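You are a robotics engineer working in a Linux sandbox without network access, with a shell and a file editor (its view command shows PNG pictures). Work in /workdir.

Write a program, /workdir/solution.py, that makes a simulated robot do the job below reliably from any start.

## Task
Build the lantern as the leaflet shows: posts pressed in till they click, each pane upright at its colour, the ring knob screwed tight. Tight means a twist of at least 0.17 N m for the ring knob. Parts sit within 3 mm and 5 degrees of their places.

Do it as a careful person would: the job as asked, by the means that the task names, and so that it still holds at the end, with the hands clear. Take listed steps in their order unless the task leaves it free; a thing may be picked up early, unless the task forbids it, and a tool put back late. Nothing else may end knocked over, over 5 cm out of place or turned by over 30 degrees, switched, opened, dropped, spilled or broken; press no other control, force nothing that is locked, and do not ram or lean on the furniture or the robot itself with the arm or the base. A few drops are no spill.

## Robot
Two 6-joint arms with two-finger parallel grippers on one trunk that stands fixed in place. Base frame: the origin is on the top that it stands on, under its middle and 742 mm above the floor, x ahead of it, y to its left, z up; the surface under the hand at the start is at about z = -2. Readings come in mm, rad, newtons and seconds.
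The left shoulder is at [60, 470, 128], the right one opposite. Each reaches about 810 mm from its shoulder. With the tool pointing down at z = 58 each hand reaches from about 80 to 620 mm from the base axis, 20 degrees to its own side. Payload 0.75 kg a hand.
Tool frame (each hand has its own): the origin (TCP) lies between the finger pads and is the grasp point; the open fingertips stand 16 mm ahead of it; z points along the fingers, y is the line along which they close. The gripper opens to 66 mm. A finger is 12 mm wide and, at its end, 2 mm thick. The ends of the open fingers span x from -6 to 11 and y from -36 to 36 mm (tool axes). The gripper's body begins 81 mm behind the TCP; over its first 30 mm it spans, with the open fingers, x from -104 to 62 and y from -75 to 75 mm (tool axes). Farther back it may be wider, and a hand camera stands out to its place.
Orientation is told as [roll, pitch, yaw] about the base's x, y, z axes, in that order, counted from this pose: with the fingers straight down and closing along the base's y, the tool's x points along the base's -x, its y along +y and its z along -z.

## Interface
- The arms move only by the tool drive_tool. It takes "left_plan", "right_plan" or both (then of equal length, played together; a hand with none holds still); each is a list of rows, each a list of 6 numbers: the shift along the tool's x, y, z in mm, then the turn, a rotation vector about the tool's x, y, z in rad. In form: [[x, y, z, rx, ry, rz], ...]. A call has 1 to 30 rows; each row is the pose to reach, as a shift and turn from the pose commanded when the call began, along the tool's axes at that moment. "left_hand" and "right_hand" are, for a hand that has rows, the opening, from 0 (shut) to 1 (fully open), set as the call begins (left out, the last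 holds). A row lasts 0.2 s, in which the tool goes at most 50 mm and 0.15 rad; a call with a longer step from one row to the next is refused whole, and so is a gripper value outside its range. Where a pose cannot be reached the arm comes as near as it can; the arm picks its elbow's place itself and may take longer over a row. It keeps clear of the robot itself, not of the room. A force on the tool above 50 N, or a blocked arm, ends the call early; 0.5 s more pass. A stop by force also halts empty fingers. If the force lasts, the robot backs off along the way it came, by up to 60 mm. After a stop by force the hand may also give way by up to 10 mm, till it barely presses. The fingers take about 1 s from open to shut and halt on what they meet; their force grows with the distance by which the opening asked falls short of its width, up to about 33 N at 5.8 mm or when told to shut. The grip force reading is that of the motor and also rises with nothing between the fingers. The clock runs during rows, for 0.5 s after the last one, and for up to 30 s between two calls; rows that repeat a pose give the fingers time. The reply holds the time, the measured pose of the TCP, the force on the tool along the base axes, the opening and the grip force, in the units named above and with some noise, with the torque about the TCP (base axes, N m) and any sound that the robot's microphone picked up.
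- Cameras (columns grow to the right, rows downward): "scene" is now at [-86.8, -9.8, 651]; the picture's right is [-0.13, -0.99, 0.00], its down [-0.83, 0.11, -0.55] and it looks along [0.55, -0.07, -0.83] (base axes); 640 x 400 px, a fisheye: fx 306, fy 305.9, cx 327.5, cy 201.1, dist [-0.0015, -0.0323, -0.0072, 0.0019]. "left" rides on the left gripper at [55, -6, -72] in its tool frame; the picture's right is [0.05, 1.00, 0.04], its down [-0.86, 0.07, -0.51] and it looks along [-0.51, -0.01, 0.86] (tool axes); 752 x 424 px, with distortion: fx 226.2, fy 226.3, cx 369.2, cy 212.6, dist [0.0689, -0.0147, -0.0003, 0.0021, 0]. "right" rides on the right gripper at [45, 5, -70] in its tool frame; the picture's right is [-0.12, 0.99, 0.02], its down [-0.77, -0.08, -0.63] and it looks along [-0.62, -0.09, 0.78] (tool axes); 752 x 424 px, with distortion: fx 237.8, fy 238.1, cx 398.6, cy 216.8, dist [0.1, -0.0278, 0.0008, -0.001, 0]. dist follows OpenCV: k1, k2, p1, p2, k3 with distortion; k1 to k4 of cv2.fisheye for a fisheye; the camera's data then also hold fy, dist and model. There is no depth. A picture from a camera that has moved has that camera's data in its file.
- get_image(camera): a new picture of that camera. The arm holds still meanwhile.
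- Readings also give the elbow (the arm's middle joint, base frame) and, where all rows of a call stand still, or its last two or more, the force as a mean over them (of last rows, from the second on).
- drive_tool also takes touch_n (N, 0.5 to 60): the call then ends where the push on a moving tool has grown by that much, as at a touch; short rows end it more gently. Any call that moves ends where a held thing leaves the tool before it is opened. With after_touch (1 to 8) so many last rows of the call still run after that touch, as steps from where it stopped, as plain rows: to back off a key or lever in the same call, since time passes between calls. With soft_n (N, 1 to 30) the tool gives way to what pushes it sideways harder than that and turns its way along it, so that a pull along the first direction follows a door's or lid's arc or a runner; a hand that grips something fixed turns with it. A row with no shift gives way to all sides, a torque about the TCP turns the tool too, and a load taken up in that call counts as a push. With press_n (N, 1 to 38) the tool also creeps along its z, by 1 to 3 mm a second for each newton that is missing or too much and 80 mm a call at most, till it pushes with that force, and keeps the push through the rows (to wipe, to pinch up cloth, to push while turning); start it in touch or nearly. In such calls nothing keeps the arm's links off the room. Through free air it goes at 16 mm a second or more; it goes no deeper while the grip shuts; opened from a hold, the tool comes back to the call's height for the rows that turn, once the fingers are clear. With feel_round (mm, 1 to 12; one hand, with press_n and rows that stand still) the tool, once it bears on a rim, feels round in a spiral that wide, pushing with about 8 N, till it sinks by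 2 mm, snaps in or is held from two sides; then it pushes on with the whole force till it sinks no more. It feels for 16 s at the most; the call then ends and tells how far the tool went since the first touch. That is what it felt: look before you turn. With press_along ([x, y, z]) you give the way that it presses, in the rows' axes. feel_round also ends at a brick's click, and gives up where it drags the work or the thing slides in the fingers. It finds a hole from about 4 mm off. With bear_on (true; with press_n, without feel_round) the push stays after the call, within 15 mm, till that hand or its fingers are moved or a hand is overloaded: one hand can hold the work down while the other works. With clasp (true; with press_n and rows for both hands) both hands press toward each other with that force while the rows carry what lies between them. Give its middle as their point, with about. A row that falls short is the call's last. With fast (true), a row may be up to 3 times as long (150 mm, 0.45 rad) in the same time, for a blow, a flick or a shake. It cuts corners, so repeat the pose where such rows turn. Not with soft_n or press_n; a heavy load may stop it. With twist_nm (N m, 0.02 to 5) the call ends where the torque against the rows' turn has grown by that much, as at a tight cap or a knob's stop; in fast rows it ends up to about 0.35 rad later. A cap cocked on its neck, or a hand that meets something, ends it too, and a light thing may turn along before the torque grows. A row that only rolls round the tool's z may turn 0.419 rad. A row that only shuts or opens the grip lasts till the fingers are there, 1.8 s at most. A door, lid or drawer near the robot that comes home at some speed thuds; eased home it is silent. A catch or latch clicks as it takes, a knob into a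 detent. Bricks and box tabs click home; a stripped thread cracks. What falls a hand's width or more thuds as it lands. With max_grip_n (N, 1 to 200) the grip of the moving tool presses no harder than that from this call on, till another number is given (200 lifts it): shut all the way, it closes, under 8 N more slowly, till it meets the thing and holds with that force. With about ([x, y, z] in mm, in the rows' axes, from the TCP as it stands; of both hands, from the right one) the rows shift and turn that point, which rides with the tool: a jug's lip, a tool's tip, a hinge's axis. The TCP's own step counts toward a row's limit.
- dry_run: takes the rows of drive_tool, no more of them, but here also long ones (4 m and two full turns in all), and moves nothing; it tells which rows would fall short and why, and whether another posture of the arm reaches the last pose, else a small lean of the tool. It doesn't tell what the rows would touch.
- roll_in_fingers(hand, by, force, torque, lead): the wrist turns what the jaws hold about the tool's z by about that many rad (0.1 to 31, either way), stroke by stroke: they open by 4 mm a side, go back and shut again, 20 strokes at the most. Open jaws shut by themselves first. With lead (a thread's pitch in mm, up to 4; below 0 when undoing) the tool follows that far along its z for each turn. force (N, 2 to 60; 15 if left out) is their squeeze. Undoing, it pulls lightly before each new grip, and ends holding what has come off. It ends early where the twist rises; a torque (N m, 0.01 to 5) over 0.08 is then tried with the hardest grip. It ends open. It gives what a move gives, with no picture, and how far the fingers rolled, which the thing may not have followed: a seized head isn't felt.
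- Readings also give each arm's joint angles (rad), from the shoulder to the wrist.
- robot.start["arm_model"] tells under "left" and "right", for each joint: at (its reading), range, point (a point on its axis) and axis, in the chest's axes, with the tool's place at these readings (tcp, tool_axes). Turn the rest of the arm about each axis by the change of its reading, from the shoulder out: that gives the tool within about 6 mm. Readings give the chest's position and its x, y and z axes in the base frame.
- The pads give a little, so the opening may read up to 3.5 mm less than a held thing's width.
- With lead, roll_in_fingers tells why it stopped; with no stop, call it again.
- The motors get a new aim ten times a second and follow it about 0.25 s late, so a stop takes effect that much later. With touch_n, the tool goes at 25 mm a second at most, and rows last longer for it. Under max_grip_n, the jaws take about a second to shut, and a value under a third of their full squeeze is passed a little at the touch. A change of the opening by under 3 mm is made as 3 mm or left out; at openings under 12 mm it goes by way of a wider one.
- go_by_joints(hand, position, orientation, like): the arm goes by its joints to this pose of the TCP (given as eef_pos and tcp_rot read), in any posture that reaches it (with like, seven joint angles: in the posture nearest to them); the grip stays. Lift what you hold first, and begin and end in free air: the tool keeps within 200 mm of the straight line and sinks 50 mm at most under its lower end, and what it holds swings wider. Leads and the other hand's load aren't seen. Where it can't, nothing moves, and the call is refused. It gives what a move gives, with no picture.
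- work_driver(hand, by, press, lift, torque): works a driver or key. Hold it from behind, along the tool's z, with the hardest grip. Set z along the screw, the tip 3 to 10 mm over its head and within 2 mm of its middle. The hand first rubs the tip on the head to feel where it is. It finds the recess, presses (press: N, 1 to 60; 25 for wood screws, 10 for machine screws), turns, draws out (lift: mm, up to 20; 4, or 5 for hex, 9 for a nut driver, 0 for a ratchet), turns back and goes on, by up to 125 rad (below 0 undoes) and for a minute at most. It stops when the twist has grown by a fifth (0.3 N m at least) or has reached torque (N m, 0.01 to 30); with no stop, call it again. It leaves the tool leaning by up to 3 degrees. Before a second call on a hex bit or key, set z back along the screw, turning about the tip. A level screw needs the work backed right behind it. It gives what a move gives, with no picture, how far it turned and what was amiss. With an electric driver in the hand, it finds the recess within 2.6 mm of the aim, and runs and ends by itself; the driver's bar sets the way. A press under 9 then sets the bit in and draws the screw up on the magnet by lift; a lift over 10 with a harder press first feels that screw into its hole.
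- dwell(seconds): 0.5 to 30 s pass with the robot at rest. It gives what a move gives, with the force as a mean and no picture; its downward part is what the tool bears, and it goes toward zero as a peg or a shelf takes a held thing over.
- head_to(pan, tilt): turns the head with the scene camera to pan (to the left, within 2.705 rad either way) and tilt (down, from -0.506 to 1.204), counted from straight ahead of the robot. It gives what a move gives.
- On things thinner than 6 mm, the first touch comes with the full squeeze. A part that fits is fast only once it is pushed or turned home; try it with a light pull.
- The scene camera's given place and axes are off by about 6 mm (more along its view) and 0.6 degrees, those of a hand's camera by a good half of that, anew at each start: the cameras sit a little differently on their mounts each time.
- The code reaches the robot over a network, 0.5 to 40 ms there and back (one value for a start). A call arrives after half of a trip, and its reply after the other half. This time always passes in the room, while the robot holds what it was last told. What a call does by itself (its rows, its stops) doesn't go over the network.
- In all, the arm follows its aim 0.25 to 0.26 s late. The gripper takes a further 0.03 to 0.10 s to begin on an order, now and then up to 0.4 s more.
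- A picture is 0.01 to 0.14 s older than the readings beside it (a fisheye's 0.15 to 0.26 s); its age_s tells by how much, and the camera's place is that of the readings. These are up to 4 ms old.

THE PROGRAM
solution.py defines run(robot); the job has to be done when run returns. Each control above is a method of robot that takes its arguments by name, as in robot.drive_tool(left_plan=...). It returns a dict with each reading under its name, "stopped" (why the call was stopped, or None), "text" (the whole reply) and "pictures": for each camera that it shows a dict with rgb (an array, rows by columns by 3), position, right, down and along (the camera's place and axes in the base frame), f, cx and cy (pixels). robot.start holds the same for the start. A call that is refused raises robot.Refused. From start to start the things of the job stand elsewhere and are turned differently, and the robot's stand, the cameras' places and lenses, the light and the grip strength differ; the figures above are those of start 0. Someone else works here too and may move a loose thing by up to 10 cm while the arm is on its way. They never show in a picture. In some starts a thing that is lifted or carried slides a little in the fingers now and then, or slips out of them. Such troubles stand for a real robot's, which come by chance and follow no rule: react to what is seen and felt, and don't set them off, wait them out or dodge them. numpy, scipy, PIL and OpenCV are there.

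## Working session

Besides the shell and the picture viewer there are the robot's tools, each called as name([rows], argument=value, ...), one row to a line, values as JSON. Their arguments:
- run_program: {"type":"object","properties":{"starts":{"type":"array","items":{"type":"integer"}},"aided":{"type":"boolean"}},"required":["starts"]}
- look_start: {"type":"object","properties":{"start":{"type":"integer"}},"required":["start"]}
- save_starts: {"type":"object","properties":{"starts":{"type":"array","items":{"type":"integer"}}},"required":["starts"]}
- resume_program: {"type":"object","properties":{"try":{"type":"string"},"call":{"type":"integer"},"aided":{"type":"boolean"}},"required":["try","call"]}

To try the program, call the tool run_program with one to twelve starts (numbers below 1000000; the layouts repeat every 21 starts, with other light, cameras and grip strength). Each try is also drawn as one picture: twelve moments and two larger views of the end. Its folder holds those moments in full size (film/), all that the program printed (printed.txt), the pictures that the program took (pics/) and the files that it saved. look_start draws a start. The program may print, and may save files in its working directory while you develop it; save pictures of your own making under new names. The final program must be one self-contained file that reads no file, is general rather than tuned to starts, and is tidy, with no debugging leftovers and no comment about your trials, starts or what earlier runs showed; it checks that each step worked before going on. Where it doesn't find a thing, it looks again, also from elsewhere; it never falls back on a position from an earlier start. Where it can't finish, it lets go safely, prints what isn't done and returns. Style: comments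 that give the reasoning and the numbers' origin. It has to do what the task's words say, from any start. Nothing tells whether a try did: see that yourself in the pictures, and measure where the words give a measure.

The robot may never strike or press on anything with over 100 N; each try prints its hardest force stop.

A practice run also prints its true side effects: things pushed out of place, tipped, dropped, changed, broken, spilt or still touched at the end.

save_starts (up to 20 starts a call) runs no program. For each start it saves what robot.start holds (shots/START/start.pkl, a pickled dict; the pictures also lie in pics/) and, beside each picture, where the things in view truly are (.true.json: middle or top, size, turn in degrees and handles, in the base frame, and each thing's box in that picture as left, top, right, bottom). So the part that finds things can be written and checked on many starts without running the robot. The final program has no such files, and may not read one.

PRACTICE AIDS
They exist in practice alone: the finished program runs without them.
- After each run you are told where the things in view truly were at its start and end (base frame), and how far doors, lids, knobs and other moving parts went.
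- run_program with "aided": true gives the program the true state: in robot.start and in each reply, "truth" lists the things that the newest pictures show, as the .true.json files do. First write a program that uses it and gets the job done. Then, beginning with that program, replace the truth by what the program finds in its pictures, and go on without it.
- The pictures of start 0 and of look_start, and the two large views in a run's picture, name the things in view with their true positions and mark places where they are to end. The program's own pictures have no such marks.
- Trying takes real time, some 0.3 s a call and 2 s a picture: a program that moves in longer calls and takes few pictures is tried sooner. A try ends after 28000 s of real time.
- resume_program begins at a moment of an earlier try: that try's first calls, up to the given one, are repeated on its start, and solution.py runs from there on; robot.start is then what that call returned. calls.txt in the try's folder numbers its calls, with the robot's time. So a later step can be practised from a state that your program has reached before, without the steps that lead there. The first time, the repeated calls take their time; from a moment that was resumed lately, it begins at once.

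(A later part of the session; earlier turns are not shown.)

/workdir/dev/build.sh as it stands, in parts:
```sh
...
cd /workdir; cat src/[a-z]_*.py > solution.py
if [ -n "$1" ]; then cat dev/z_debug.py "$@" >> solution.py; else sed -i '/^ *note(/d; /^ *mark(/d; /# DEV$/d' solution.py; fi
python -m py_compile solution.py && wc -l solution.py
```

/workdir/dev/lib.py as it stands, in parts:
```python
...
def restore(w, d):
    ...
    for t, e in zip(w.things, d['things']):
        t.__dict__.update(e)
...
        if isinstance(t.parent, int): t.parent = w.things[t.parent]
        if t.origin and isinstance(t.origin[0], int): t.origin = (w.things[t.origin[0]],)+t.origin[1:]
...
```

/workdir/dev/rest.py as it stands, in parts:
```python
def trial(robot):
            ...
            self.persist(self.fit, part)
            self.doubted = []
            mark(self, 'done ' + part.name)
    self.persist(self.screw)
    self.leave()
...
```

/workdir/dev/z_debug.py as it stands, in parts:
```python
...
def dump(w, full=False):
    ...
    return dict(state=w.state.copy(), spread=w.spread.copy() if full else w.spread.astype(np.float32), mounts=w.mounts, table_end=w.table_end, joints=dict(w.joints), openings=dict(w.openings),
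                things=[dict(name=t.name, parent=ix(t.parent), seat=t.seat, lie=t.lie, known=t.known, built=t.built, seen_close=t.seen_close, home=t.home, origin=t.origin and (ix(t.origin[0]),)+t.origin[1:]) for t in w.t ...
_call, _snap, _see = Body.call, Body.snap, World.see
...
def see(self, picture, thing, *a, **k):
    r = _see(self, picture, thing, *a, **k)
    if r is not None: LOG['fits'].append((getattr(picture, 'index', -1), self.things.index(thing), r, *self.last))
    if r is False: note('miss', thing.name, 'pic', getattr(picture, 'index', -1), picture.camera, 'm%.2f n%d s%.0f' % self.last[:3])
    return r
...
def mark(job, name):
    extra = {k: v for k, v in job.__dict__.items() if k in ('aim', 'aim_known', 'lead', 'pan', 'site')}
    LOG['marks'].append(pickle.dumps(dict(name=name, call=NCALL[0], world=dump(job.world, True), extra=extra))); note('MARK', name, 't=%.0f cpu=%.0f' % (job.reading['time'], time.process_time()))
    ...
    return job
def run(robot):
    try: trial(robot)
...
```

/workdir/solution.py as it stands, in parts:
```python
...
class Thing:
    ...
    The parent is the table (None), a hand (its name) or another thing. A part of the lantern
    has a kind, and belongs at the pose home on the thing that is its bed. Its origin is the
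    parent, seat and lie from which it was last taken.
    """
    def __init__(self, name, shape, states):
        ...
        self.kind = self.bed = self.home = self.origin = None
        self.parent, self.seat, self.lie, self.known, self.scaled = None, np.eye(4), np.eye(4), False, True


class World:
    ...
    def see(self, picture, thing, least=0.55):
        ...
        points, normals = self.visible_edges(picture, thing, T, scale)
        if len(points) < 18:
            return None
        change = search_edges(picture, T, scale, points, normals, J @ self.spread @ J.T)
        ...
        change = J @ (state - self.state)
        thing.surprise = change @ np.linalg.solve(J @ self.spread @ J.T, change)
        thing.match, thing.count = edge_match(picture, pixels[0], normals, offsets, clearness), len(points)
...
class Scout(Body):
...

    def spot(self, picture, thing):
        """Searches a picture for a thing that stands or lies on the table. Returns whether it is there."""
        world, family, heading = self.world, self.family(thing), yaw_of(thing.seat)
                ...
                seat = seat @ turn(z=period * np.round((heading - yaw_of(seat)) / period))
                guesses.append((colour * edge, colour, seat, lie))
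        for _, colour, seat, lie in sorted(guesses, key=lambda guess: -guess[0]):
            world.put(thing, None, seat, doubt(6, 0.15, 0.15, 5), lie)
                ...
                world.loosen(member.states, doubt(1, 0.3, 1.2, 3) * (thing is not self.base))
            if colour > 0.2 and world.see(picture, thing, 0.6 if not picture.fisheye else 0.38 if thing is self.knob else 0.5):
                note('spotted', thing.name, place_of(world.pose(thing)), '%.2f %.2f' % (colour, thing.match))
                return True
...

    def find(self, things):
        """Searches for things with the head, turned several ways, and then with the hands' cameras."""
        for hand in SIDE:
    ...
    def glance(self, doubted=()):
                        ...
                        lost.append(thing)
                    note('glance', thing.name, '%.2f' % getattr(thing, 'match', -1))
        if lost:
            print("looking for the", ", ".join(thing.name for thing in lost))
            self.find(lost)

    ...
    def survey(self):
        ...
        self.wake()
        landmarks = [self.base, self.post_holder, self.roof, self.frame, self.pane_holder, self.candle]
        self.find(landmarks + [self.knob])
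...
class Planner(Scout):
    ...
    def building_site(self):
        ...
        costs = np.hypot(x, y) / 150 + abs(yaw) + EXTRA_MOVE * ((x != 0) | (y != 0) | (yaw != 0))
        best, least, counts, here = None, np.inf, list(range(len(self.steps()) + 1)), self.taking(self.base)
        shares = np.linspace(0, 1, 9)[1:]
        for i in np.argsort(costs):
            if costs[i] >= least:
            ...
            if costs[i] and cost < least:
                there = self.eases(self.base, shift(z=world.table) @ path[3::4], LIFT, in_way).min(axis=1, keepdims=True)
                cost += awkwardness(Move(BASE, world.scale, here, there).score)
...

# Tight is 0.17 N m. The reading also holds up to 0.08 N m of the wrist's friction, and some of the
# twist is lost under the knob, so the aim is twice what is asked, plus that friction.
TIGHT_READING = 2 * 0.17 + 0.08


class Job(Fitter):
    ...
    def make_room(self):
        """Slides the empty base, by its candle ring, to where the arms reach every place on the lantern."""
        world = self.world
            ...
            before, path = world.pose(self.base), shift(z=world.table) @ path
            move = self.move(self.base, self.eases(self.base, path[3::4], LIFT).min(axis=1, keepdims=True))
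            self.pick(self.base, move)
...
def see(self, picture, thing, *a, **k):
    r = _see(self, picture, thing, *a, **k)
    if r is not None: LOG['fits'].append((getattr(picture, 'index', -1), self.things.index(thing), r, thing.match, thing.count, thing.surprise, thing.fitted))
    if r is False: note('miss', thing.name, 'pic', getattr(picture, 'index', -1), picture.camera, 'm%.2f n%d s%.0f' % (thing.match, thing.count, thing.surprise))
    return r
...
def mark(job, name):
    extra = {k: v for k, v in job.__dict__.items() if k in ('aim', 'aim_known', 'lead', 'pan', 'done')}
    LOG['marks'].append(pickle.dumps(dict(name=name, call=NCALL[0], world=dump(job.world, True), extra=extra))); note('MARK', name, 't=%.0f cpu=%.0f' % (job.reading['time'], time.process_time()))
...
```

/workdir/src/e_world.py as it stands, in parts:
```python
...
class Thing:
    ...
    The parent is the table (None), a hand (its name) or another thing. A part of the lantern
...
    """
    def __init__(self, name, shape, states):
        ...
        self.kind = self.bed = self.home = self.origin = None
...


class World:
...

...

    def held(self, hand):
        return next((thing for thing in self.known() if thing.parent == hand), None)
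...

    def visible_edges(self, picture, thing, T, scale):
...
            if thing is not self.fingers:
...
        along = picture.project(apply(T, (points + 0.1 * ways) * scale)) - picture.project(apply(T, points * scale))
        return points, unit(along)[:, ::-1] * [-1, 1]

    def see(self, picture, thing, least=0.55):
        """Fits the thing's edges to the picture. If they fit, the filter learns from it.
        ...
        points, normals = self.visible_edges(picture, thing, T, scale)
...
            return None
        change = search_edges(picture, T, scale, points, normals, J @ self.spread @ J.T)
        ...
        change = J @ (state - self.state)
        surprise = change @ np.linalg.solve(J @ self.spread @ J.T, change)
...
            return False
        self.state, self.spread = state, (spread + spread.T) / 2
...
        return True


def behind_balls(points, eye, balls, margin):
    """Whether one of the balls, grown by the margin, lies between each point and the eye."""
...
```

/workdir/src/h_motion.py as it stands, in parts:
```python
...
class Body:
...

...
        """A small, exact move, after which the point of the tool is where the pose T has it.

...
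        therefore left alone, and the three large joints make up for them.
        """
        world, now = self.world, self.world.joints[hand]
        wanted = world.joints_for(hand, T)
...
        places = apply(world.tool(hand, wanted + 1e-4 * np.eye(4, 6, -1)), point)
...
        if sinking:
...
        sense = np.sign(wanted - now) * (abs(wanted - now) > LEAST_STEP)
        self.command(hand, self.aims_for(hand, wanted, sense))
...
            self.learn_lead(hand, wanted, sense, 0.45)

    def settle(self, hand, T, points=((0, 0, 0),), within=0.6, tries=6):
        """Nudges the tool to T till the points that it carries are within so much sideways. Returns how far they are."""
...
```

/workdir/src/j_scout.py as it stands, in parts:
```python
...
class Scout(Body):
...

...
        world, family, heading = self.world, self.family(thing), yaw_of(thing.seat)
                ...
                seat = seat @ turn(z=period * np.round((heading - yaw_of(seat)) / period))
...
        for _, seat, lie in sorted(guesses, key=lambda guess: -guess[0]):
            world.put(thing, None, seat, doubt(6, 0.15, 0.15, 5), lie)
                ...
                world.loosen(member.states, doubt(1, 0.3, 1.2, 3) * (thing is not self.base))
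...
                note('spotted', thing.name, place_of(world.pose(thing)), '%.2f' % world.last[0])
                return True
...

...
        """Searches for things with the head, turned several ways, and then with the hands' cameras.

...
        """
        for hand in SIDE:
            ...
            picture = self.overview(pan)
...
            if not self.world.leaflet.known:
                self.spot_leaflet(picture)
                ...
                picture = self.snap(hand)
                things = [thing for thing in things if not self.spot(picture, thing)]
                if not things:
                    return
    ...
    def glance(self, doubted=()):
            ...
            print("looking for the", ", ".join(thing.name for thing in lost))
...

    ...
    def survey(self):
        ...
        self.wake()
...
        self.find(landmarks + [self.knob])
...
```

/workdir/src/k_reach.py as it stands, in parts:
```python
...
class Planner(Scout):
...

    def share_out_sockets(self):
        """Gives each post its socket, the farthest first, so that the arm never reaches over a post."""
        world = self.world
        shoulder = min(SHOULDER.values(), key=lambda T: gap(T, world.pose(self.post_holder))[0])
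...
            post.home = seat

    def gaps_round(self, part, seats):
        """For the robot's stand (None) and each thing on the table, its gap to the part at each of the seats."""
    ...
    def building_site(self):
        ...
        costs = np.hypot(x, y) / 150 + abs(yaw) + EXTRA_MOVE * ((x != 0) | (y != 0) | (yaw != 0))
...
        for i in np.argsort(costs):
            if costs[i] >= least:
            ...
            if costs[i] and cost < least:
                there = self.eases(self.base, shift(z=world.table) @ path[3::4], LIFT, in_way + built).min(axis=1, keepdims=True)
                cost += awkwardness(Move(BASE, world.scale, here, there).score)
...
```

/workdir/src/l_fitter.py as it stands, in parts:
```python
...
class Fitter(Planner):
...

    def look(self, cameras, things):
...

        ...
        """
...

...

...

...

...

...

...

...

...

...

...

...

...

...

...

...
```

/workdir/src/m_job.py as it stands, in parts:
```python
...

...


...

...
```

```bash
cd /workdir/dev; cat > e_tmp.py <<'E'
from ed import *
# ---- world
sub('e_world.py','''    has a kind, and belongs at the pose home on the thing that is its bed. Its origin is the
    parent, seat and lie from which it was last taken.''','''    has a kind, and belongs at the pose home on the thing that is its bed; once checked there, it
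    is built. Its origin is the parent, seat and lie from which it was last taken.''')
sub('e_world.py','''        self.parent, self.seat, self.lie, self.known, self.scaled = None, np.eye(4), np.eye(4), False, True
''','''        self.parent, self.seat, self.lie, self.scaled = None, np.eye(4), np.eye(4), True
        self.known = self.seen_close = self.built = False
''')
sub('e_world.py','''    def held(self, hand):''','''    def whole(self, thing):
        """The thing and all that is built onto it."""
        return [thing] + [part for other in self.things if other.built and other.parent is thing for part in self.whole(other)]

    def held(self, hand):''')
between('e_world.py','    def visible_edges(','    def see(','''    def visible_edges(self, picture, thing, T, scale):
        """The edge points of the whole thing that show at the pose T in the camera's frame, and their normals in the picture."""
        parts, points, ways = self.whole(thing), [], []
        # What hides parts of a whole is mostly its other parts, and those are known only at the pose believed so far.
        in_room = self.camera(picture) @ T if len(parts) == 1 else self.pose(thing, picture.joints)
        for part in parts:
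            within, shape = sized(inv(self.pose(thing)) @ self.pose(part), 1 / scale), part.shape
            eye = apply(inv(within), place_of(inv(T)) / scale)
            outline = shape.outline(eye)
            seen = picture.shows(apply(T, apply(within, outline) * scale)) & ~shape.hides(outline, eye, -0.15)
            seen &= abs(np.sum(unit(eye - outline) * shape.ways, axis=1)) < 0.995
            if thing is not self.fingers:
                seen[seen] = ~self.hidden(picture, apply(in_room, apply(within, outline[seen]) * scale), part)
            points.append(apply(within, outline[seen]))
            ways.append(shape.ways[seen] @ within[:3, :3].T)
        points, ways = np.vstack(points), np.vstack(ways)
        along = picture.project(apply(T, (points + 0.1 * ways) * scale)) - picture.project(apply(T, points * scale))
        return points, unit(along)[:, ::-1] * [-1, 1]

''')
sub('e_world.py','''        if len(points) < 18:
''','''        if len(points) < (18 if len(self.whole(thing)) == 1 else 50):
''')
between('e_world.py','        thing.surprise = change','def behind_balls','''        surprise = change @ np.linalg.solve(J @ self.spread @ J.T, change)
        match = edge_match(picture, pixels[0], normals, offsets, clearness)
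        self.last = match, len(points), surprise, (T, scale)  # DEV
        if match < least or surprise > 45:
            return False
        self.state, self.spread = state, (spread + spread.T) / 2
        thing.seen_close |= not picture.fisheye
        return True


''')
sub('dev/z_debug.py',"r, thing.match, thing.count, thing.surprise, thing.fitted))","r, *self.last))")
sub('dev/z_debug.py',"% (thing.match, thing.count, thing.surprise))","% self.last[:3])")
sub('dev/z_debug.py',"known=t.known,","known=t.known, built=t.built, seen_close=t.seen_close,")
sub('dev/z_debug.py',"'pan', 'done')","'pan', 'site')")
# ---- scout
sub('j_scout.py',"'%.2f %.2f' % (colour, thing.match))","'%.2f %.2f' % (colour, world.last[0]))")
sub('j_scout.py',"""                    note('glance', thing.name, '%.2f' % getattr(thing, 'match', -1))
""","")
sub('j_scout.py','''    def spot(self, picture, thing):
        """Searches a picture for a thing that stands or lies on the table. Returns whether it is there."""''','''    def spot(self, picture, thing, elsewhere=False):
        """Searches a picture for a thing on the table, if told to only away from where it was. Returns whether it is there."""''')
sub('j_scout.py','''                guesses.append((colour * edge, colour, seat, lie))
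''','''                if colour > 0.2 and not (elsewhere and norm(place_of(to_thing @ seat @ lie)[:2]) < 20):
                    guesses.append((colour * edge, seat, lie))
        # To the head, the knob is a few pixels across, and the panes' holder is seen through the panes.
        least = {self.knob: 0.38, self.pane_holder: 0.5}.get(thing, 0.6) if picture.fisheye else 0.6
''')
sub('j_scout.py',"for _, colour, seat, lie in sorted(guesses","for _, seat, lie in sorted(guesses")
sub('j_scout.py',"if colour > 0.2 and world.see(picture, thing, 0.6 if not picture.fisheye else 0.38 if thing is self.knob else 0.5):","if world.see(picture, thing, least):")
sub('j_scout.py',"'%.2f %.2f' % (colour, world.last[0]))","'%.2f' % world.last[0])")
sub('j_scout.py','''    def find(self, things):
        """Searches for things with the head, turned several ways, and then with the hands' cameras."""''','''    def find(self, things, doubted=()):
        """Searches for things with the head, turned several ways, and then with the hands' cameras.

        The head is not believed if it finds a doubted thing in its old place.
        """''')
sub('j_scout.py','''            things = [thing for thing in things if not self.spot(picture, thing)]
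            if not self.world.leaflet''','''            things = [thing for thing in things if not self.spot(picture, thing, thing in doubted)]
            if not self.world.leaflet''')
sub('j_scout.py',"            self.find(lost)","            self.find(lost, doubted)")
sub('j_scout.py',"landmarks = [self.base, self.post_holder, self.roof, self.frame, self.pane_holder, self.candle]","landmarks = [self.base, self.frame, self.candle, self.post_holder, self.pane_holder, self.roof]  # the most distinct first")
# ---- motion
between('h_motion.py','    def nudge(','    def settle(','''    def nudge(self, hand, T, point, sinking=False):
        """A small, exact move, after which the point of the tool is where the pose T has it.

        The wrist's joints stick and then jump by some 0.005 rad. Those that are nearly right are
        therefore left alone, and the three large joints make up for them.
        """
        world, now = self.world, self.world.joints[hand]
        wanted = world.joints_for(hand, T)
        wanted[3:] = np.where(abs(wanted - now) < (0.016 if sinking else 0.007), now, wanted)[3:]
        places = apply(world.tool(hand, wanted + 1e-4 * np.eye(4, 6, -1)), point)
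        levers = (places[1:] - places[0]) / 1e-4
        wanted[:3] += np.linalg.solve(levers.T, apply(T, point) - places[0])
        if sinking:
            # A joint that is aimed to rise gives way at the least touch, so it is left alone if it adds little sideways.
            effects = levers * (wanted - now)[:3, None]
            wanted[:3] = np.where((effects[:, 2] > norm(effects[:, :2])) & (norm(effects[:, :2]) < 0.5), now[:3], wanted[:3])
        sense = np.sign(wanted - now) * (abs(wanted - now) > LEAST_STEP)
        self.command(hand, self.aims_for(hand, wanted, sense))
        if not sinking:
            self.learn_lead(hand, wanted, sense, 0.45)

''')
# ---- planner
between('k_reach.py','    def share_out_sockets','    def gaps_round','''    def share_out_sockets(self):
        """Gives each post its socket, the farthest first, so that the arm never reaches over a post."""
        world = self.world
        shoulder = min(SHOULDER.values(), key=lambda T: gap(T, world.pose(self.post_holder))[0])
        free = [seat for seat in POST_SEATS if all(gap(seat, post.home)[0] > 1 for post in self.posts if post.parent is self.base)]
        free.sort(key=lambda seat: -gap(shoulder, world.on(self.base, seat))[0])
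        for post, seat in zip([post for post in self.posts if post.parent is not self.base], free):
            post.home = seat

''')
sub('k_reach.py','''        best, least, counts, here = None, np.inf, list(range(len(self.steps()) + 1)), self.taking(self.base)
        shares = np.linspace(0, 1, 9)[1:]
''','''        best, least, here, shares = None, np.inf, self.taking(self.base), np.linspace(0, 1, 9)[1:]
        built = world.whole(self.base)[1:]
        counts = list(range(len(built), len(self.steps()) + 1))
''')
sub('k_reach.py',"path[3::4], LIFT, in_way)","path[3::4], LIFT, in_way + built)")
# ---- fitter
between('l_fitter.py','    def look(','    def gripped(','''    def look(self, cameras, things):
        """Takes a picture with each camera and fits the things, ever more widely where one is not seen.

        Returns for each thing whether it was seen, or None if it is out of view.
        """
        world, pictures, seen = self.world, [self.snap(camera) for camera in cameras], []
        for thing in things:
            before = world.beliefs()
            for widening in [1] if thing.built else [1, 4, 10]:
                world.loosen(thing.states, widening * self.looseness(thing))
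                outcomes = [world.see(picture, thing) for picture in pictures]
                if True in outcomes or False not in outcomes:
                    break
            seen.append(True if True in outcomes else False if False in outcomes else None)
            if not seen[-1]:
                world.take_back(before)
        return seen

    def lineage(self, thing):
        """What the thing stands in or on, from the table up, and the thing itself."""
        return (self.lineage(thing.parent) if isinstance(thing.parent, Thing) else []) + [thing]

    def confirm(self, hand, part):
        things = self.lineage(part)
        seen = self.look([hand], things)
        if not seen[-1]:
            lost = things[0] if seen[0] is False else part
            if lost.parent is None and self.spot(self.pictures[hand], lost):
                raise Trouble(f"the {lost.name} has been moved")
            raise Missing(lost)

''')
between('l_fitter.py','    def entered(','    def line_up(','''    def height(self, part):
        """How far the part still is above where it comes to rest."""
        return self.misfit(part)[:, 2].mean() - part.kind.rest

    def entered(self, part):
        """Whether the part is past the chamfers. Beside its place, it could be so deep only 12 mm off or more."""
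        off = self.misfit(part)
        return norm(off[:, :2]).max() < 7 and -5 < off[:, 2].max() < part.kind.engage * self.world.scale - 3

    def guides(self, part):
        """The lantern as a whole, and those of its parts that this one has to meet."""
        return [self.base] + (self.posts if part.kind in (PANE, FRAME) else [] if part.bed is self.base else [part.bed])

    def watch(self, part, hand):
        """Looks at the lantern and the part with the hand's camera, and with the other one unless it is parked."""
        cameras = [camera for camera in (OTHER[hand], hand) if camera == hand or not self.parked(camera)]
        seen = self.look(cameras, self.guides(part) + [part])
        if part.parent == hand and (seen[-1] is False or not self.gripped(hand, part)):
            raise Trouble(f"the {part.name} is not seen in the hand")
        if seen[0] is False:
            raise Missing(self.base)
        return seen[-1]

    def bring(self, part):
        """Carries the part over its place."""
        world, hand, kind = self.world, part.parent, part.kind
        self.travel(hand, inverse(hand, self.tool_for(part, self.over(part, kind.rise * world.scale))))
        with contextlib.suppress(Missing):  # the part may hide nearly all of the lantern; the other camera will tell
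            self.watch(part, hand)
            self.straight(hand, self.tool_for(part, self.over(part, (kind.engage + 12) * world.scale)))

    def post_lookout(self, part):
        """Has the other hand's camera watch where the held part is to go in."""
        world, hand, kind = self.world, part.parent, part.kind
        focus = apply(self.over(part, kind.engage * world.scale), kind.keys.mean(axis=0) * world.scale)
        radius, things = 25 + 0.7 * norm(kind.keys[:, :2]).max(), self.guides(part) + [part]
        way = inverse(hand, self.tool_for(part, self.over(part, np.linspace(0, kind.rise + 30, 4))))
        own = sharpness(world, things, focus, radius, hand, self.pictures[hand], world.tool(hand)[None])
        try:
            self.view(OTHER[hand], things, focus, radius, own, world.arm_balls(hand, links(hand, way), self.wide(part)).reshape(-1, 4))
        except Trouble as trouble:
            print("going on with one camera:", trouble)

''')
between('l_fitter.py','    def enter(',None,'''    def sink(self, part, height):
        point = self.in_tool(part, part.kind.keys.mean(axis=0))
        self.nudge(part.parent, self.tool_for(part, self.over(part, height)), point, sinking=True)

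    def enter(self, part):
        """Lines the part up 2 mm above the lantern and dips it, till it is seen to have gone in.

        The joints' friction may swallow some millimetres of a dip, so it goes deeper while the part stays
        in line. Should the part bear on a rim meanwhile, the soft arm presses with no more than some 10 N.
        """
        hand, engage = part.parent, part.kind.engage * self.world.scale
        for attempt in range(5):
            self.line_up(part, engage + 2)
            mark(self, 'lined ' + part.name)
            for depth in (5, 8, 11):
                self.sink(part, engage - depth)
                self.watch(part, hand)
                note('dipped', depth, self.misfit(part).ravel(), '%.1f' % engage, self.force(hand))
                if self.entered(part):
                    return
                if norm(self.misfit(part)[:, :2]).max() > 1.5:
                    break
            self.straight(hand, shift(z=engage + 6 - self.misfit(part)[:, 2].min()) @ self.world.tool(hand), touching=True)
        raise Trouble(f"the {part.name} does not go in")

    def lower(self, part):
        """Takes the part down to its rest, the last 10 mm by small steps that aim ever deeper if it lags."""
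        aim = np.inf
        if self.height(part) > 20:
            self.straight(part.parent, self.tool_for(part, self.over(part, 10)), 7, touching=True)
        while self.height(part) > 1.2 and aim > -3 and self.entered(part):
            aim = min(aim - 2.5, max(self.height(part) - 5.5, -1))
            self.sink(part, part.kind.rest + aim)
            note('down', '%.1f' % aim, self.misfit(part).ravel(), self.force(part.parent))

    def press_home(self, part):
        """Pushes a post ever harder till it clicks. The last push reads just under the arm's limit of 50 N."""
        for force in (20, 32, 42, 50, 57):
            if "snap" not in self.heard and self.entered(part):
                self.push(part.parent, force, self.in_tool(part, (0, 0, 0)))
                note('push', force, self.misfit(part), self.force(part.parent), self.heard)
        return "snap" in self.heard

    def seated(self, part):
        off = self.misfit(part)
        return max(norm(off[:, :2].mean(axis=0)), self.height(part)) < 2.5 and gap(self.world.pose(part), self.over(part, 0))[1] < 4 * DEG

    def put_in(self, part):
        hand = part.parent
        if not self.entered(part):
            self.bring(part)
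            self.heard = ""
        self.post_lookout(part)
        if not self.entered(part):
            self.enter(part)
        self.lower(part)
        if part.kind is POST and not self.press_home(part):
            raise Trouble(f"the {part.name} has not clicked")
        self.watch(part, hand)
        note('seen', self.misfit(part).ravel(), 'in hand', self.world.state[part.states] * [1, 1, 1, 57, 57, 57])
        # What the hand's side pull keeps from the last millimetres slides home once it is let go.
        height = max(self.height(part), 0)
        if height > 6 or not self.entered(part):
            raise Trouble(f"the {part.name} does not go all the way down")
        self.let_go(part, part.bed, part.home @ shift(z=part.kind.rest + height / 3), np.eye(4), doubt(0.5, 1 + height / 2, 0.7, 1))
        seen = self.watch(part, hand)
        note('final', seen, self.height(part), self.world.state[part.states] * [1, 1, 1, 57, 57, 57])
        if seen and not self.seated(part):
            raise Trouble(f"the {part.name} has not stayed in its place")


''')
# ---- job
sub('m_job.py','''# Tight is 0.17 N m. The reading also holds up to 0.08 N m of the wrist's friction, and some of the
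# twist is lost under the knob, so the aim is twice what is asked, plus that friction.
TIGHT_READING = 2 * 0.17 + 0.08
''','''# Tight is 0.17 N m, and the reading also holds up to 0.08 N m of the wrist's friction. The aim is
# twice what is asked. Where the whole lantern spins before that, it is enough that the knob takes it along.
TIGHT_READING, AIMED_READING = 0.17 + 0.08, 2 * 0.17 + 0.08
''')
sub('m_job.py','''        self.doubted = []

    def persist''','''        self.doubted, self.site = [], None

    def persist''')
sub('m_job.py','''            elif part and Space(world, hand).room(world.tool(hand)) < 5:
                self.straight(hand, shift(z=15) @ world.tool(hand), 7, touching=True)
''','''            elif part and Space(world, hand).room(world.tool(hand)) < 5:
                above = shift(z=np.arange(15, 200, 15)) @ world.tool(hand)
                self.straight(hand, above[np.argmax(Space(world, hand).room(above) > 5)], 7, touching=True)
''')
sub('m_job.py','''    def stop_over(''','''    def inspect(self, thing):
        """Makes sure of a thing that only the head has seen so far."""
        if self.doubted:
            self.look_round()
        hand = min(SIDE, key=lambda hand: gap(SHOULDER[hand], self.world.pose(thing))[0])
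        self.park(OTHER[hand])
        self.view(hand, [thing], place_of(self.world.pose(thing)), 80)
        self.confirm(hand, thing)

    def stop_over(''')
sub('m_job.py',"self.eases(self.base, path[3::4], LIFT).min","self.eases(self.base, path[3::4], LIFT, world.whole(self.base)).min")
sub('m_job.py','''                raise Trouble("the base has not come along")
        self.share_out_sockets()
''','''                raise Trouble("the base has not come along")
        self.share_out_sockets()
        self.site = world.pose(self.base)
''')
sub('m_job.py','"""Slides the empty base, by its candle ring,','"""Slides the base, by its empty candle ring,')
between('m_job.py','    def fit(','    def ring_pose(','''    def fit(self, part):
        if part.parent not in SIDE or self.doubted and not self.entered(part):
            self.look_round()
        if gap(self.site, self.world.pose(self.base))[0] > 20 and self.candle.parent is not self.base:
            self.make_room()
        if part.parent not in SIDE:
            move = self.move(part, self.fitting(part))
            if move.score < 2 and part.parent is None:
                score, first, seat = self.stopover(part)
                if score > max(move.score + 1, 0):
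                    self.stop_over(part, first, seat)
                    move = self.move(part, self.fitting(part))
            self.pick(part, move)
            if part.origin[0] is not part.bed:
                part.home = part.home @ part.kind.fits[move.goal] @ move.spin
            if not self.entered(part):
                self.lift(part)
        self.put_in(part)

''')
between('m_job.py','    def see_knob(','    def roll(','''    def see_knob(self, hand, spun=0.0):
        """Looks at the knob. The lantern may have spun along with it, by that angle at the most."""
        world, heading = self.world, yaw_of(self.world.pose(self.knob))
        if spun:
            self.base.seat = self.base.seat @ turn(z=spun / 3)
            world.loosen(self.base.states, doubt(2, 0, 0, abs(spun) / 3 / DEG))
            self.look([hand], [self.base])
            self.knob.lie = turn(z=heading - yaw_of(world.pose(self.knob))) @ self.knob.lie
        world.loosen(self.knob.states, doubt(0.05, 0.6, 0.2, 4))
        if not all(self.look([hand], [self.base, self.knob])):
            raise Trouble("the ring knob is not seen on the roof")
        note('knob', self.misfit(self.knob), yaw_of(world.pose(self.knob)) / DEG, place_of(world.pose(self.knob)), yaw_of(world.pose(self.base)) / DEG)

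''')
between('m_job.py','    def tighten(','    def screw(','''    def tighten(self, hand):
        """Turns on by small steps, bearing down ever harder lest the lantern spin. Returns whether the knob got tight."""
        twists = [0.0]
        self.regain_aim(hand)
        for step in range(22):
            if step in (0, 10):
                self.push(hand, 15 + 1.5 * step)
            # Against a hard stop the reading grows by some 5 N m for each rad that is commanded.
            angles = np.clip((AIMED_READING - twists[-1]) / 5, 0.025, 0.06) * np.array([0.5, 1, 1])
            if SIDE[hand] * self.world.joints[hand][5] > STROKE + 0.6 or not self.roll(hand, angles):
                return False
            twists.append(self.reading[hand + "_wrist_torque"][2])
            note('twist', twists[-1], '%.3f' % self.world.joints[hand][5], self.force(hand), self.world.openings[hand], self.heard)
            if twists[-1] >= AIMED_READING:
                break
        twist = twists[-1] if twists[-1] >= AIMED_READING else np.median(twists[-7:])
        print(f"the ring knob took a twist of {twist:.2f} N m, as the wrist reads it")
        return twist >= TIGHT_READING

''')
between('m_job.py','        for stroke in range(20)','    def leave(','''        self.see_knob(hand)
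        stops = 0
        for stroke in range(20):  # the thread takes about twelve
            # By the joints, since in a line a half turn could go either way round.
            self.follow(hand, forward(hand, Space(world, hand).between(world.posture(hand), inverse(hand, self.ring_pose(hand)), 20)[1:]))
            self.settle(hand, self.ring_pose(hand), tries=4)
            self.grip(hand, 0)
            mark(self, 'stroke')
            try:
                self.push(hand, 5)
                angle = STROKE - SIDE[hand] * world.joints[hand][5]
                free = self.roll(hand, np.linspace(0, angle, int(angle / 0.12) + 2)[1:], twist_nm=0.1)
                note('stroke', free, self.force(hand), self.reading[hand + '_wrist_torque'], world.openings[hand])
                heading, stops = yaw_of(world.pose(knob)), stops + (not free)
                tight = not free and self.tighten(hand)
            finally:
                self.push(hand, 0)
                self.grip(hand, opening)
            self.see_knob(hand, 0 if free else wrap(yaw_of(world.pose(knob)) - heading))
            if tight and self.misfit(knob)[0, 2] < 2.5:
                return self.withdraw(hand)
            if stops == 3:
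                break
        raise Trouble("the ring knob does not get tight on its seat")

''')
between('m_job.py','    def build(','def run(','''    def build(self):
        fitted, tight = [], False
        try:
            self.persist(self.survey)
            for thing in self.world.known():
                if thing.scaled and thing.parent is None and not thing.seen_close:
                    self.persist(self.inspect, thing)
            self.persist(self.name_panes)
            mark(self, 'surveyed')
            self.persist(self.make_room)
            mark(self, 'room made')
            for part in self.steps():
                self.persist(self.fit, part)
                part.built, self.doubted = part is not self.knob, []
                fitted.append(part)
                mark(self, 'done ' + part.name)
            self.persist(self.screw)
            tight = True
            mark(self, 'tight')
            self.persist(self.check_top)
        except Trouble as trouble:
            print("giving up:", trouble)
        self.leave()
        undone = [f"fitting the {part.name}" for part in self.steps() if part not in fitted] + ["screwing the knob tight"] * (not tight)
        print("NOT DONE: " + ", ".join(undone) if undone else "The lantern is built.")


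''')
sub('m_job.py','''    def leave(self):''','''    def check_top(self):
        """Measures from two sides how the frame and the roof sit over the base."""
        world, gained = self.world, 0.0
        things = [self.base] + self.posts + [self.frame, self.roof]
        for part in self.steps():
            part.built = False
        for thing in things:
            world.loosen(thing.states, doubt(2, 0.1, 0.1, 2) if thing is self.base else doubt(0.1, 0.1, 0.7, 0.5) if thing.kind is POST else doubt(1.5, 0.2, 0.1, 1.5))
        for hand in list(SIDE) * 2:
            self.park(OTHER[hand])
            gained = gained + self.view(hand, things, apply(world.pose(self.base), [0, 0, 100]), 200, gained)
            seen = self.look([hand], things)
            note('top', seen, [(to_six(inv(world.pose(self.base)) @ world.pose(part) @ inv(home))[[0, 1, 5]] * [1, 1, 57]).round(1).tolist() for part, home in ((self.frame, self.frame.home), (self.roof, self.frame.home @ self.roof.home))], [round(tilt_of(inv(world.pose(self.base)) @ world.pose(p)) * 150, 1) for p in self.posts])

    def leave(self):''')
sub('dev/lib.py',"        t.__dict__.update(e)\n","        t.__dict__.update(e)\n        if 'built' not in e: t.built=isinstance(t.parent,int) and w.things[t.parent] is t.bed and t.name!='ring knob'\n")
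E
python e_tmp.py; cat fake.py runfake.py | cut -c1-220; python runfake.py 5 2>&1 | tail -7 | cut -c1-200
```

```text
# a kinematic stand-in for the robot, to catch plain bugs: pictures are stale, fits are assumed right
from lib import *
import lib
class Fake:
    class Refused(Exception): pass
    def __init__(s,n):
        s.start=pickle.load(open(f'/workdir/shots/{n}/start.pkl','rb'));s.T={h:rd(s.start,h) for h in SIDE};s.o={h:66. for h in SIDE};s.n=0;s.rows=0;s.width=lambda h:0;s.q={}
    def go(s,h,T):
        A=inverse(h,T).reshape(-1,6);A=A+GIVE*weight_torques(h,A)
        for a in A: s.q[h]=np.clip(s.q.get(h,a),a-PLAY,a+PLAY)
    def at(s,h): return forward(h,s.q[h]) if h in s.q else s.T[h]
    def rep(s):
        s.n+=1;r={k:v for k,v in s.start.items() if k!='pictures'};r['text']=''
        for h in SIDE: r[h+'_eef_pos']=place_of(s.at(h));r[h+'_tcp_rot']=Rotation.from_matrix((s.at(h)@FINGERS_DOWN)[:3,:3]).as_euler('xyz');r[h+'_opening']=s.o[h]
        return r
    def drive_tool(s,**k):
        for h in SIDE:
            if h+'_plan' in k:
                P=from_six(np.vstack([np.zeros(6),k[h+'_plan']]));d,a=gap(P[:-1],P[1:]);s.rows+=len(d)
                assert d.max()<50 and a.max()<.15 and len(d)<=30,(d.max(),a.max())
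                s.go(h,s.T[h]@P);s.T[h]=s.T[h]@P[-1]
                if h+'_hand' in k: s.o[h]=max(66*k[h+'_hand'],s.width(h))
        return s.rep()
    def go_by_joints(s,hand,position,orientation,like): s.T[hand]=pose(Rotation.from_euler('xyz',orientation).as_matrix(),position)@FINGERS_DOWN;s.go(hand,s.T[hand]);return s.rep()
    def __getattr__(s,k): return lambda **a:s.rep()
    def get_image(s,camera):
        s.n+=1;d=dict(s.start['pictures'][camera])
        if camera in SIDE: T=s.T[camera]@inv(rd(s.start,camera))@given_pose(d);d.update(position=T[:3,3],right=T[:3,0],down=T[:3,1],along=T[:3,2])
        return dict(text='',pictures={camera:d})
# runs the job against the kinematic stand-in
import sys,traceback
from t22 import *
import lib
lib.traceback=traceback
lib.note=lambda *a: a[0] in ('TROUBLE','site') and print(*a)
for n in map(int,sys.argv[1:]):
    J=staged(n,Job);J.survey=J.name_panes=lambda:None
    World.see=lambda *a,**k:True
    Job.press_home=lambda *a:True
    Job.tighten=lambda *a:True
    k=[0]
    def roll(h,a,**o):
        k[0]+=1;Job.roll(J,h,a,**o);J.knob.seat=J.knob.home;return k[0]<3
    J.roll=roll
    J.robot.width=lambda h:min([t for t in J.world.known() if t.kind],key=lambda t:t.shape.distance(place_of(inv(J.world.pose(t))@J.world.tool(h)@shift(z=10))/J.world.scale)).kind.width*J.world.scale-1
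    t=time.time();J.build();print('==',n,J.robot.n,'calls %.0f s'%(time.time()-t),flush=True)
site 0.0 [ 201. -107.   -7.] None []
The lantern is built.
== 5 495 calls 55 s
```

```bash
cd /workdir; wc -l src/*.py; ls dev; ls -d runs/* 2>/dev/null | tail -15; ls
```

```text
   107 src/a_geom.py
    87 src/b_arm.py
   261 src/c_shapes.py
    79 src/d_vision.py
   312 src/e_world.py
   132 src/f_find.py
   169 src/g_plan.py
   168 src/h_motion.py
    56 src/i_kit.py
   225 src/j_scout.py
   190 src/k_reach.py
   260 src/l_fitter.py
   271 src/m_job.py
  2317 total
build.sh
calls.py
crop.py
e_tmp.py
ed.py
ex2.py
ex3.py
exlib.py
fake.py
full.py
geom0.py
lib.py
mont.py
n.sh
rest.py
resume.sh
runfake.py
show.py
sum.sh
t1.py
t10.py
t11.py
t12.py
t13.py
t14.py
t15.py
t16.py
t17.py
t18.py
t19.py
t2.py
t20.py
t21.py
t22.py
t23.py
t24.py
t25.py
t26.py
t27.py
t28.py
t29.py
t3.py
t30.py
t31.py
t32.py
t33.py
t34.py
t35.py
t36.py
t37.py
t4.py
t5.py
t6.py
t7.py
t8.py
t9.py
track.py
trial1.py
trial2.py
vis0.py
z_debug.py
runs/021_start46
runs/021_start48
runs/022_start46
runs/023_start51
runs/023_start52
runs/023_start53
runs/023_start54
runs/023_start55
runs/023_start56
runs/023_start57
runs/023_start58
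runs/023_start59
runs/023_start60
runs/023_start61
runs/023_start62
__pycache__
dev
pics
runs
shots
solution.py
src
start0
v
```

```bash
cd /workdir; cat src/m_job.py
```

```text
# ----------------------------------------------------------------------------
# The job
# ----------------------------------------------------------------------------

# Tight is 0.17 N m, and the reading also holds up to 0.08 N m of the wrist's friction. The aim is
# twice what is asked. Where the whole lantern spins before that, it is enough that the knob takes it along.
TIGHT_READING, AIMED_READING = 0.17 + 0.08, 2 * 0.17 + 0.08


class Job(Fitter):
    def __init__(self, robot):
        super().__init__(robot)
        self.doubted, self.site = [], None

    def persist(self, step, *arguments):
        """Does a step. After a trouble it frees the hands and goes on from how things stand then."""
        for attempt in range(7):
            try:
                if attempt:
                    self.recover(give_back=attempt % 3 == 0)
                return step(*arguments)
            except Trouble as trouble:
                print("trying again:", trouble)
                note('TROUBLE', traceback.format_exc()[-900:])
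                if isinstance(trouble, Missing):
                    self.doubted.append(trouble.thing)
                last = trouble
        raise last

    def check_hold(self, hand):
        """If the part has left the hand, it is where it fell straight down to, or has to be searched for."""
        world, part = self.world, self.world.held(hand)
        if part is None or self.gripped(hand, part) and self.look([hand], [part])[0] is not False:
            return
        if self.gripped(hand, part) and world.openings[hand] > 1.5:
            return
        print("the", part.name, "has slipped out of the hand")
        last_seen = place_of(world.pose(part))
        for parent, seat, lie in [part.origin] + [(part.bed, part.home, np.eye(4))] * (part.bed is not None):
            world.put(part, parent, seat, doubt(1, 1, 1, 3), lie)
            if norm((place_of(world.pose(part)) - last_seen)[:2]) < 8:
                return
        part.parent, part.known = None, False

    def recover(self, give_back):
        """Takes both hands clear of the work; if told to, a held part is put back to be taken afresh."""
        world = self.world
        for hand in SIDE:
            self.check_hold(hand)
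            part = world.held(hand)
            if part is self.base:
                self.leave_base()
            elif part and self.entered(part):
                if give_back:
                    self.let_go(part, part.bed, part.home @ shift(z=self.misfit(part)[0, 2]), np.eye(4), doubt(1, 3, 1.5, 2))
            elif part and Space(world, hand).room(world.tool(hand)) < 5:
                above = shift(z=np.arange(15, 200, 15)) @ world.tool(hand)
                self.straight(hand, above[np.argmax(Space(world, hand).room(above) > 5)], 7, touching=True)
            elif not part and Space(world, hand).room(world.tool(hand)) < 12:
                self.withdraw(hand)
        for hand in sorted(SIDE, key=lambda hand: world.held(hand) is not None):
            if not world.held(hand):
                self.park(hand)
            elif give_back:
                self.set_down(world.held(hand), *world.held(hand).origin)

    def look_round(self):
        """What has been missed twice is searched for anew, whatever the head makes of it."""
        doubted = {thing for thing in self.doubted if self.doubted.count(thing) > 1}
        self.doubted = [thing for thing in self.doubted if thing not in doubted]
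        self.glance(doubted)

    def inspect(self, thing):
        """Makes sure of a thing that only the head has seen so far."""
        if self.doubted:
            self.look_round()
        hand = min(SIDE, key=lambda hand: gap(SHOULDER[hand], self.world.pose(thing))[0])
        self.park(OTHER[hand])
        self.view(hand, [thing], place_of(self.world.pose(thing)), 80)
        self.confirm(hand, thing)

    def stop_over(self, part, move, seat):
        print("moving the", part.name, "to a handier place")
        self.pick(part, move)
        self.lift(part)
        self.set_down(part, None, seat, part.kind.lies[0] @ move.spin)

    def leave_base(self):
        now = self.world.pose(self.base)
        self.let_go(self.base, None, standing(now[0, 3], now[1, 3], 0, yaw_of(now)), np.eye(4), doubt(3, 0.15, 0.15, 5))

    def make_room(self):
        """Slides the base, by its empty candle ring, to where the arms reach every place on the lantern."""
        world = self.world
        if any(world.held(hand) for hand in SIDE):
            self.recover(give_back=True)
        self.look_round()
        self.share_out_sockets()
        path, in_way = self.building_site()
        for part in sorted(in_way, key=lambda part: -norm(part.shape.corners[:, :2]).max()):
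            _, move, seat = self.stopover(part, path)
            if move is None:
                raise Trouble(f"there is no free place for the {part.name}")
            self.stop_over(part, move, seat)
            self.look_round()
        if path is not None:
            print("sliding the base within reach")
            before, path = world.pose(self.base), shift(z=world.table) @ path
            move = self.move(self.base, self.eases(self.base, path[3::4], LIFT, world.whole(self.base)).min(axis=1, keepdims=True))
            self.pick(self.base, move)
            if gap(before, world.pose(self.base))[0] > 8:
                raise Trouble("the base is not where its path begins")
            height = world.pose(self.base)[2, 3] - path[-1][2, 3]
            self.straight(move.hand, self.tool_for(self.base, shift(z=height) @ path[-1]), 8, touching=True)
            self.leave_base()
            self.confirm(move.hand, self.base)
            note('base at', place_of(world.pose(self.base)), gap(path[-1], world.pose(self.base)))
            if gap(path[-1], world.pose(self.base))[0] > 12:
                raise Trouble("the base has not come along")
        self.share_out_sockets()
        self.site = world.pose(self.base)

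    def fit(self, part):
        if part.parent not in SIDE or self.doubted and not self.entered(part):
            self.look_round()
        if gap(self.site, self.world.pose(self.base))[0] > 20 and self.candle.parent is not self.base:
            self.make_room()
        if part.parent not in SIDE:
            move = self.move(part, self.fitting(part))
            if move.score < 2 and part.parent is None:
                score, first, seat = self.stopover(part)
                if score > max(move.score + 1, 0):
                    self.stop_over(part, first, seat)
                    move = self.move(part, self.fitting(part))
            self.pick(part, move)
            if part.origin[0] is not part.bed:
                part.home = part.home @ part.kind.fits[move.goal] @ move.spin
            if not self.entered(part):
                self.lift(part)
        self.put_in(part)

    def ring_pose(self, hand):
        """The upright tool on the knob's ring, with the wrist rolled as far back as a stroke begins."""
        knob = self.world.pose(self.knob)
        tools = self.on_ring(standing(*place_of(knob), yaw_of(knob) + np.array([0, np.pi])))
        return tools[np.argmin(abs(SIDE[hand] * inverse(hand, tools)[:, 5] + 0.25))]

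    def see_knob(self, hand, spun=0.0):
        """Looks at the knob. The lantern may have spun along with it, by that angle at the most."""
        world, heading = self.world, yaw_of(self.world.pose(self.knob))
        if spun:
            self.base.seat = self.base.seat @ turn(z=spun / 3)
            world.loosen(self.base.states, doubt(2, 0, 0, abs(spun) / 3 / DEG))
            self.look([hand], [self.base])
            self.knob.lie = turn(z=heading - yaw_of(world.pose(self.knob))) @ self.knob.lie
        world.loosen(self.knob.states, doubt(0.05, 0.6, 0.2, 4))
        if not all(self.look([hand], [self.base, self.knob])):
            raise Trouble("the ring knob is not seen on the roof")
        note('knob', self.misfit(self.knob), yaw_of(world.pose(self.knob)) / DEG, place_of(world.pose(self.knob)), yaw_of(world.pose(self.base)) / DEG)

    def roll(self, hand, angles, **options):
        """Rolls the wrist, and the knob with it. Returns whether it got to the end."""
        before = yaw_of(self.world.tool(hand) @ FINGERS_DOWN)
        whole = self.send(hand, self.aim[hand] @ turn(z=angles), **options)
        self.knob.lie = turn(z=yaw_of(self.world.tool(hand) @ FINGERS_DOWN) - before) @ self.knob.lie
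        return whole

    def tighten(self, hand):
        """Turns on by small steps, bearing down ever harder lest the lantern spin. Returns whether the knob got tight."""
        twists = [0.0]
        self.regain_aim(hand)
        for step in range(22):
            if step in (0, 10):
                self.push(hand, 15 + 1.5 * step)
            # Against a hard stop the reading grows by some 5 N m for each rad that is commanded.
            angles = np.clip((AIMED_READING - twists[-1]) / 5, 0.025, 0.06) * np.array([0.5, 1, 1])
            if SIDE[hand] * self.world.joints[hand][5] > STROKE + 0.6 or not self.roll(hand, angles):
                return False
            twists.append(self.reading[hand + "_wrist_torque"][2])
            note('twist', twists[-1], '%.3f' % self.world.joints[hand][5], self.force(hand), self.world.openings[hand], self.heard)
            if twists[-1] >= AIMED_READING:
                break
        twist = twists[-1] if twists[-1] >= AIMED_READING else np.median(twists[-7:])
        print(f"the ring knob took a twist of {twist:.2f} N m, as the wrist reads it")
        return twist >= TIGHT_READING

    def screw(self):
        """Turns the knob by half turns, its ring in the slot between the shut fingers, till it is tight."""
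        world, knob = self.world, self.knob
        for hand in SIDE:
            self.park(hand)
        hand, opening = self.screwing()[1], 58 * world.scale
        self.travel(hand, inverse(hand, way_out(Space(world, hand, opening), self.ring_pose(hand))), opening)
        self.see_knob(hand)
        self.straight(hand, shift(z=3) @ self.ring_pose(hand))
        self.see_knob(hand)
        stops = 0
        for stroke in range(20):  # the thread takes about twelve
            # By the joints, since in a line a half turn could go either way round.
            self.follow(hand, forward(hand, Space(world, hand).between(world.posture(hand), inverse(hand, self.ring_pose(hand)), 20)[1:]))
            self.settle(hand, self.ring_pose(hand), tries=4)
            self.grip(hand, 0)
            mark(self, 'stroke')
            try:
                self.push(hand, 5)
                angle = STROKE - SIDE[hand] * world.joints[hand][5]
                free = self.roll(hand, np.linspace(0, angle, int(angle / 0.12) + 2)[1:], twist_nm=0.1)
                note('stroke', free, self.force(hand), self.reading[hand + '_wrist_torque'], world.openings[hand])
                heading, stops = yaw_of(world.pose(knob)), stops + (not free)
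                tight = not free and self.tighten(hand)
            finally:
                self.push(hand, 0)
                self.grip(hand, opening)
            self.see_knob(hand, 0 if free else wrap(yaw_of(world.pose(knob)) - heading))
            if tight and self.misfit(knob)[0, 2] < 2.5:
                return self.withdraw(hand)
            if stops == 3:
                break
        raise Trouble("the ring knob does not get tight on its seat")

    def check_top(self):
        """Measures from two sides how the frame and the roof sit over the base."""
        world, gained = self.world, 0.0
        things = [self.base] + self.posts + [self.frame, self.roof]
        for part in self.steps():
            part.built = False
        for thing in things:
            world.loosen(thing.states, doubt(2, 0.1, 0.1, 2) if thing is self.base else doubt(0.1, 0.1, 0.7, 0.5) if thing.kind is POST else doubt(1.5, 0.2, 0.1, 1.5))
        for hand in list(SIDE) * 2:
            self.park(OTHER[hand])
            gained = gained + self.view(hand, things, apply(world.pose(self.base), [0, 0, 100]), 200, gained)
            seen = self.look([hand], things)
            note('top', seen, [(to_six(inv(world.pose(self.base)) @ world.pose(part) @ inv(home))[[0, 1, 5]] * [1, 1, 57]).round(1).tolist() for part, home in ((self.frame, self.frame.home), (self.roof, self.frame.home @ self.roof.home))], [round(tilt_of(inv(world.pose(self.base)) @ world.pose(p)) * 150, 1) for p in self.posts])

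    def leave(self):
        """Puts back what is still held, and takes the hands clear."""
        for attempt in range(3):
            try:
                return self.recover(give_back=True)
            except Trouble as trouble:
                print("while letting go:", trouble)

    def build(self):
        fitted, tight = [], False
        try:
            self.persist(self.survey)
            for thing in self.world.known():
                if thing.scaled and thing.parent is None and not thing.seen_close:
                    self.persist(self.inspect, thing)
            self.persist(self.name_panes)
            mark(self, 'surveyed')
            self.persist(self.make_room)
            mark(self, 'room made')
            for part in self.steps():
                self.persist(self.fit, part)
                part.built, self.doubted = part is not self.knob, []
                fitted.append(part)
                mark(self, 'done ' + part.name)
            self.persist(self.screw)
            tight = True
            mark(self, 'tight')
            self.persist(self.check_top)
        except Trouble as trouble:
            print("giving up:", trouble)
        self.leave()
        undone = [f"fitting the {part.name}" for part in self.steps() if part not in fitted] + ["screwing the knob tight"] * (not tight)
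        print("NOT DONE: " + ", ".join(undone) if undone else "The lantern is built.")


def run(robot):
    Job(robot).build()
```

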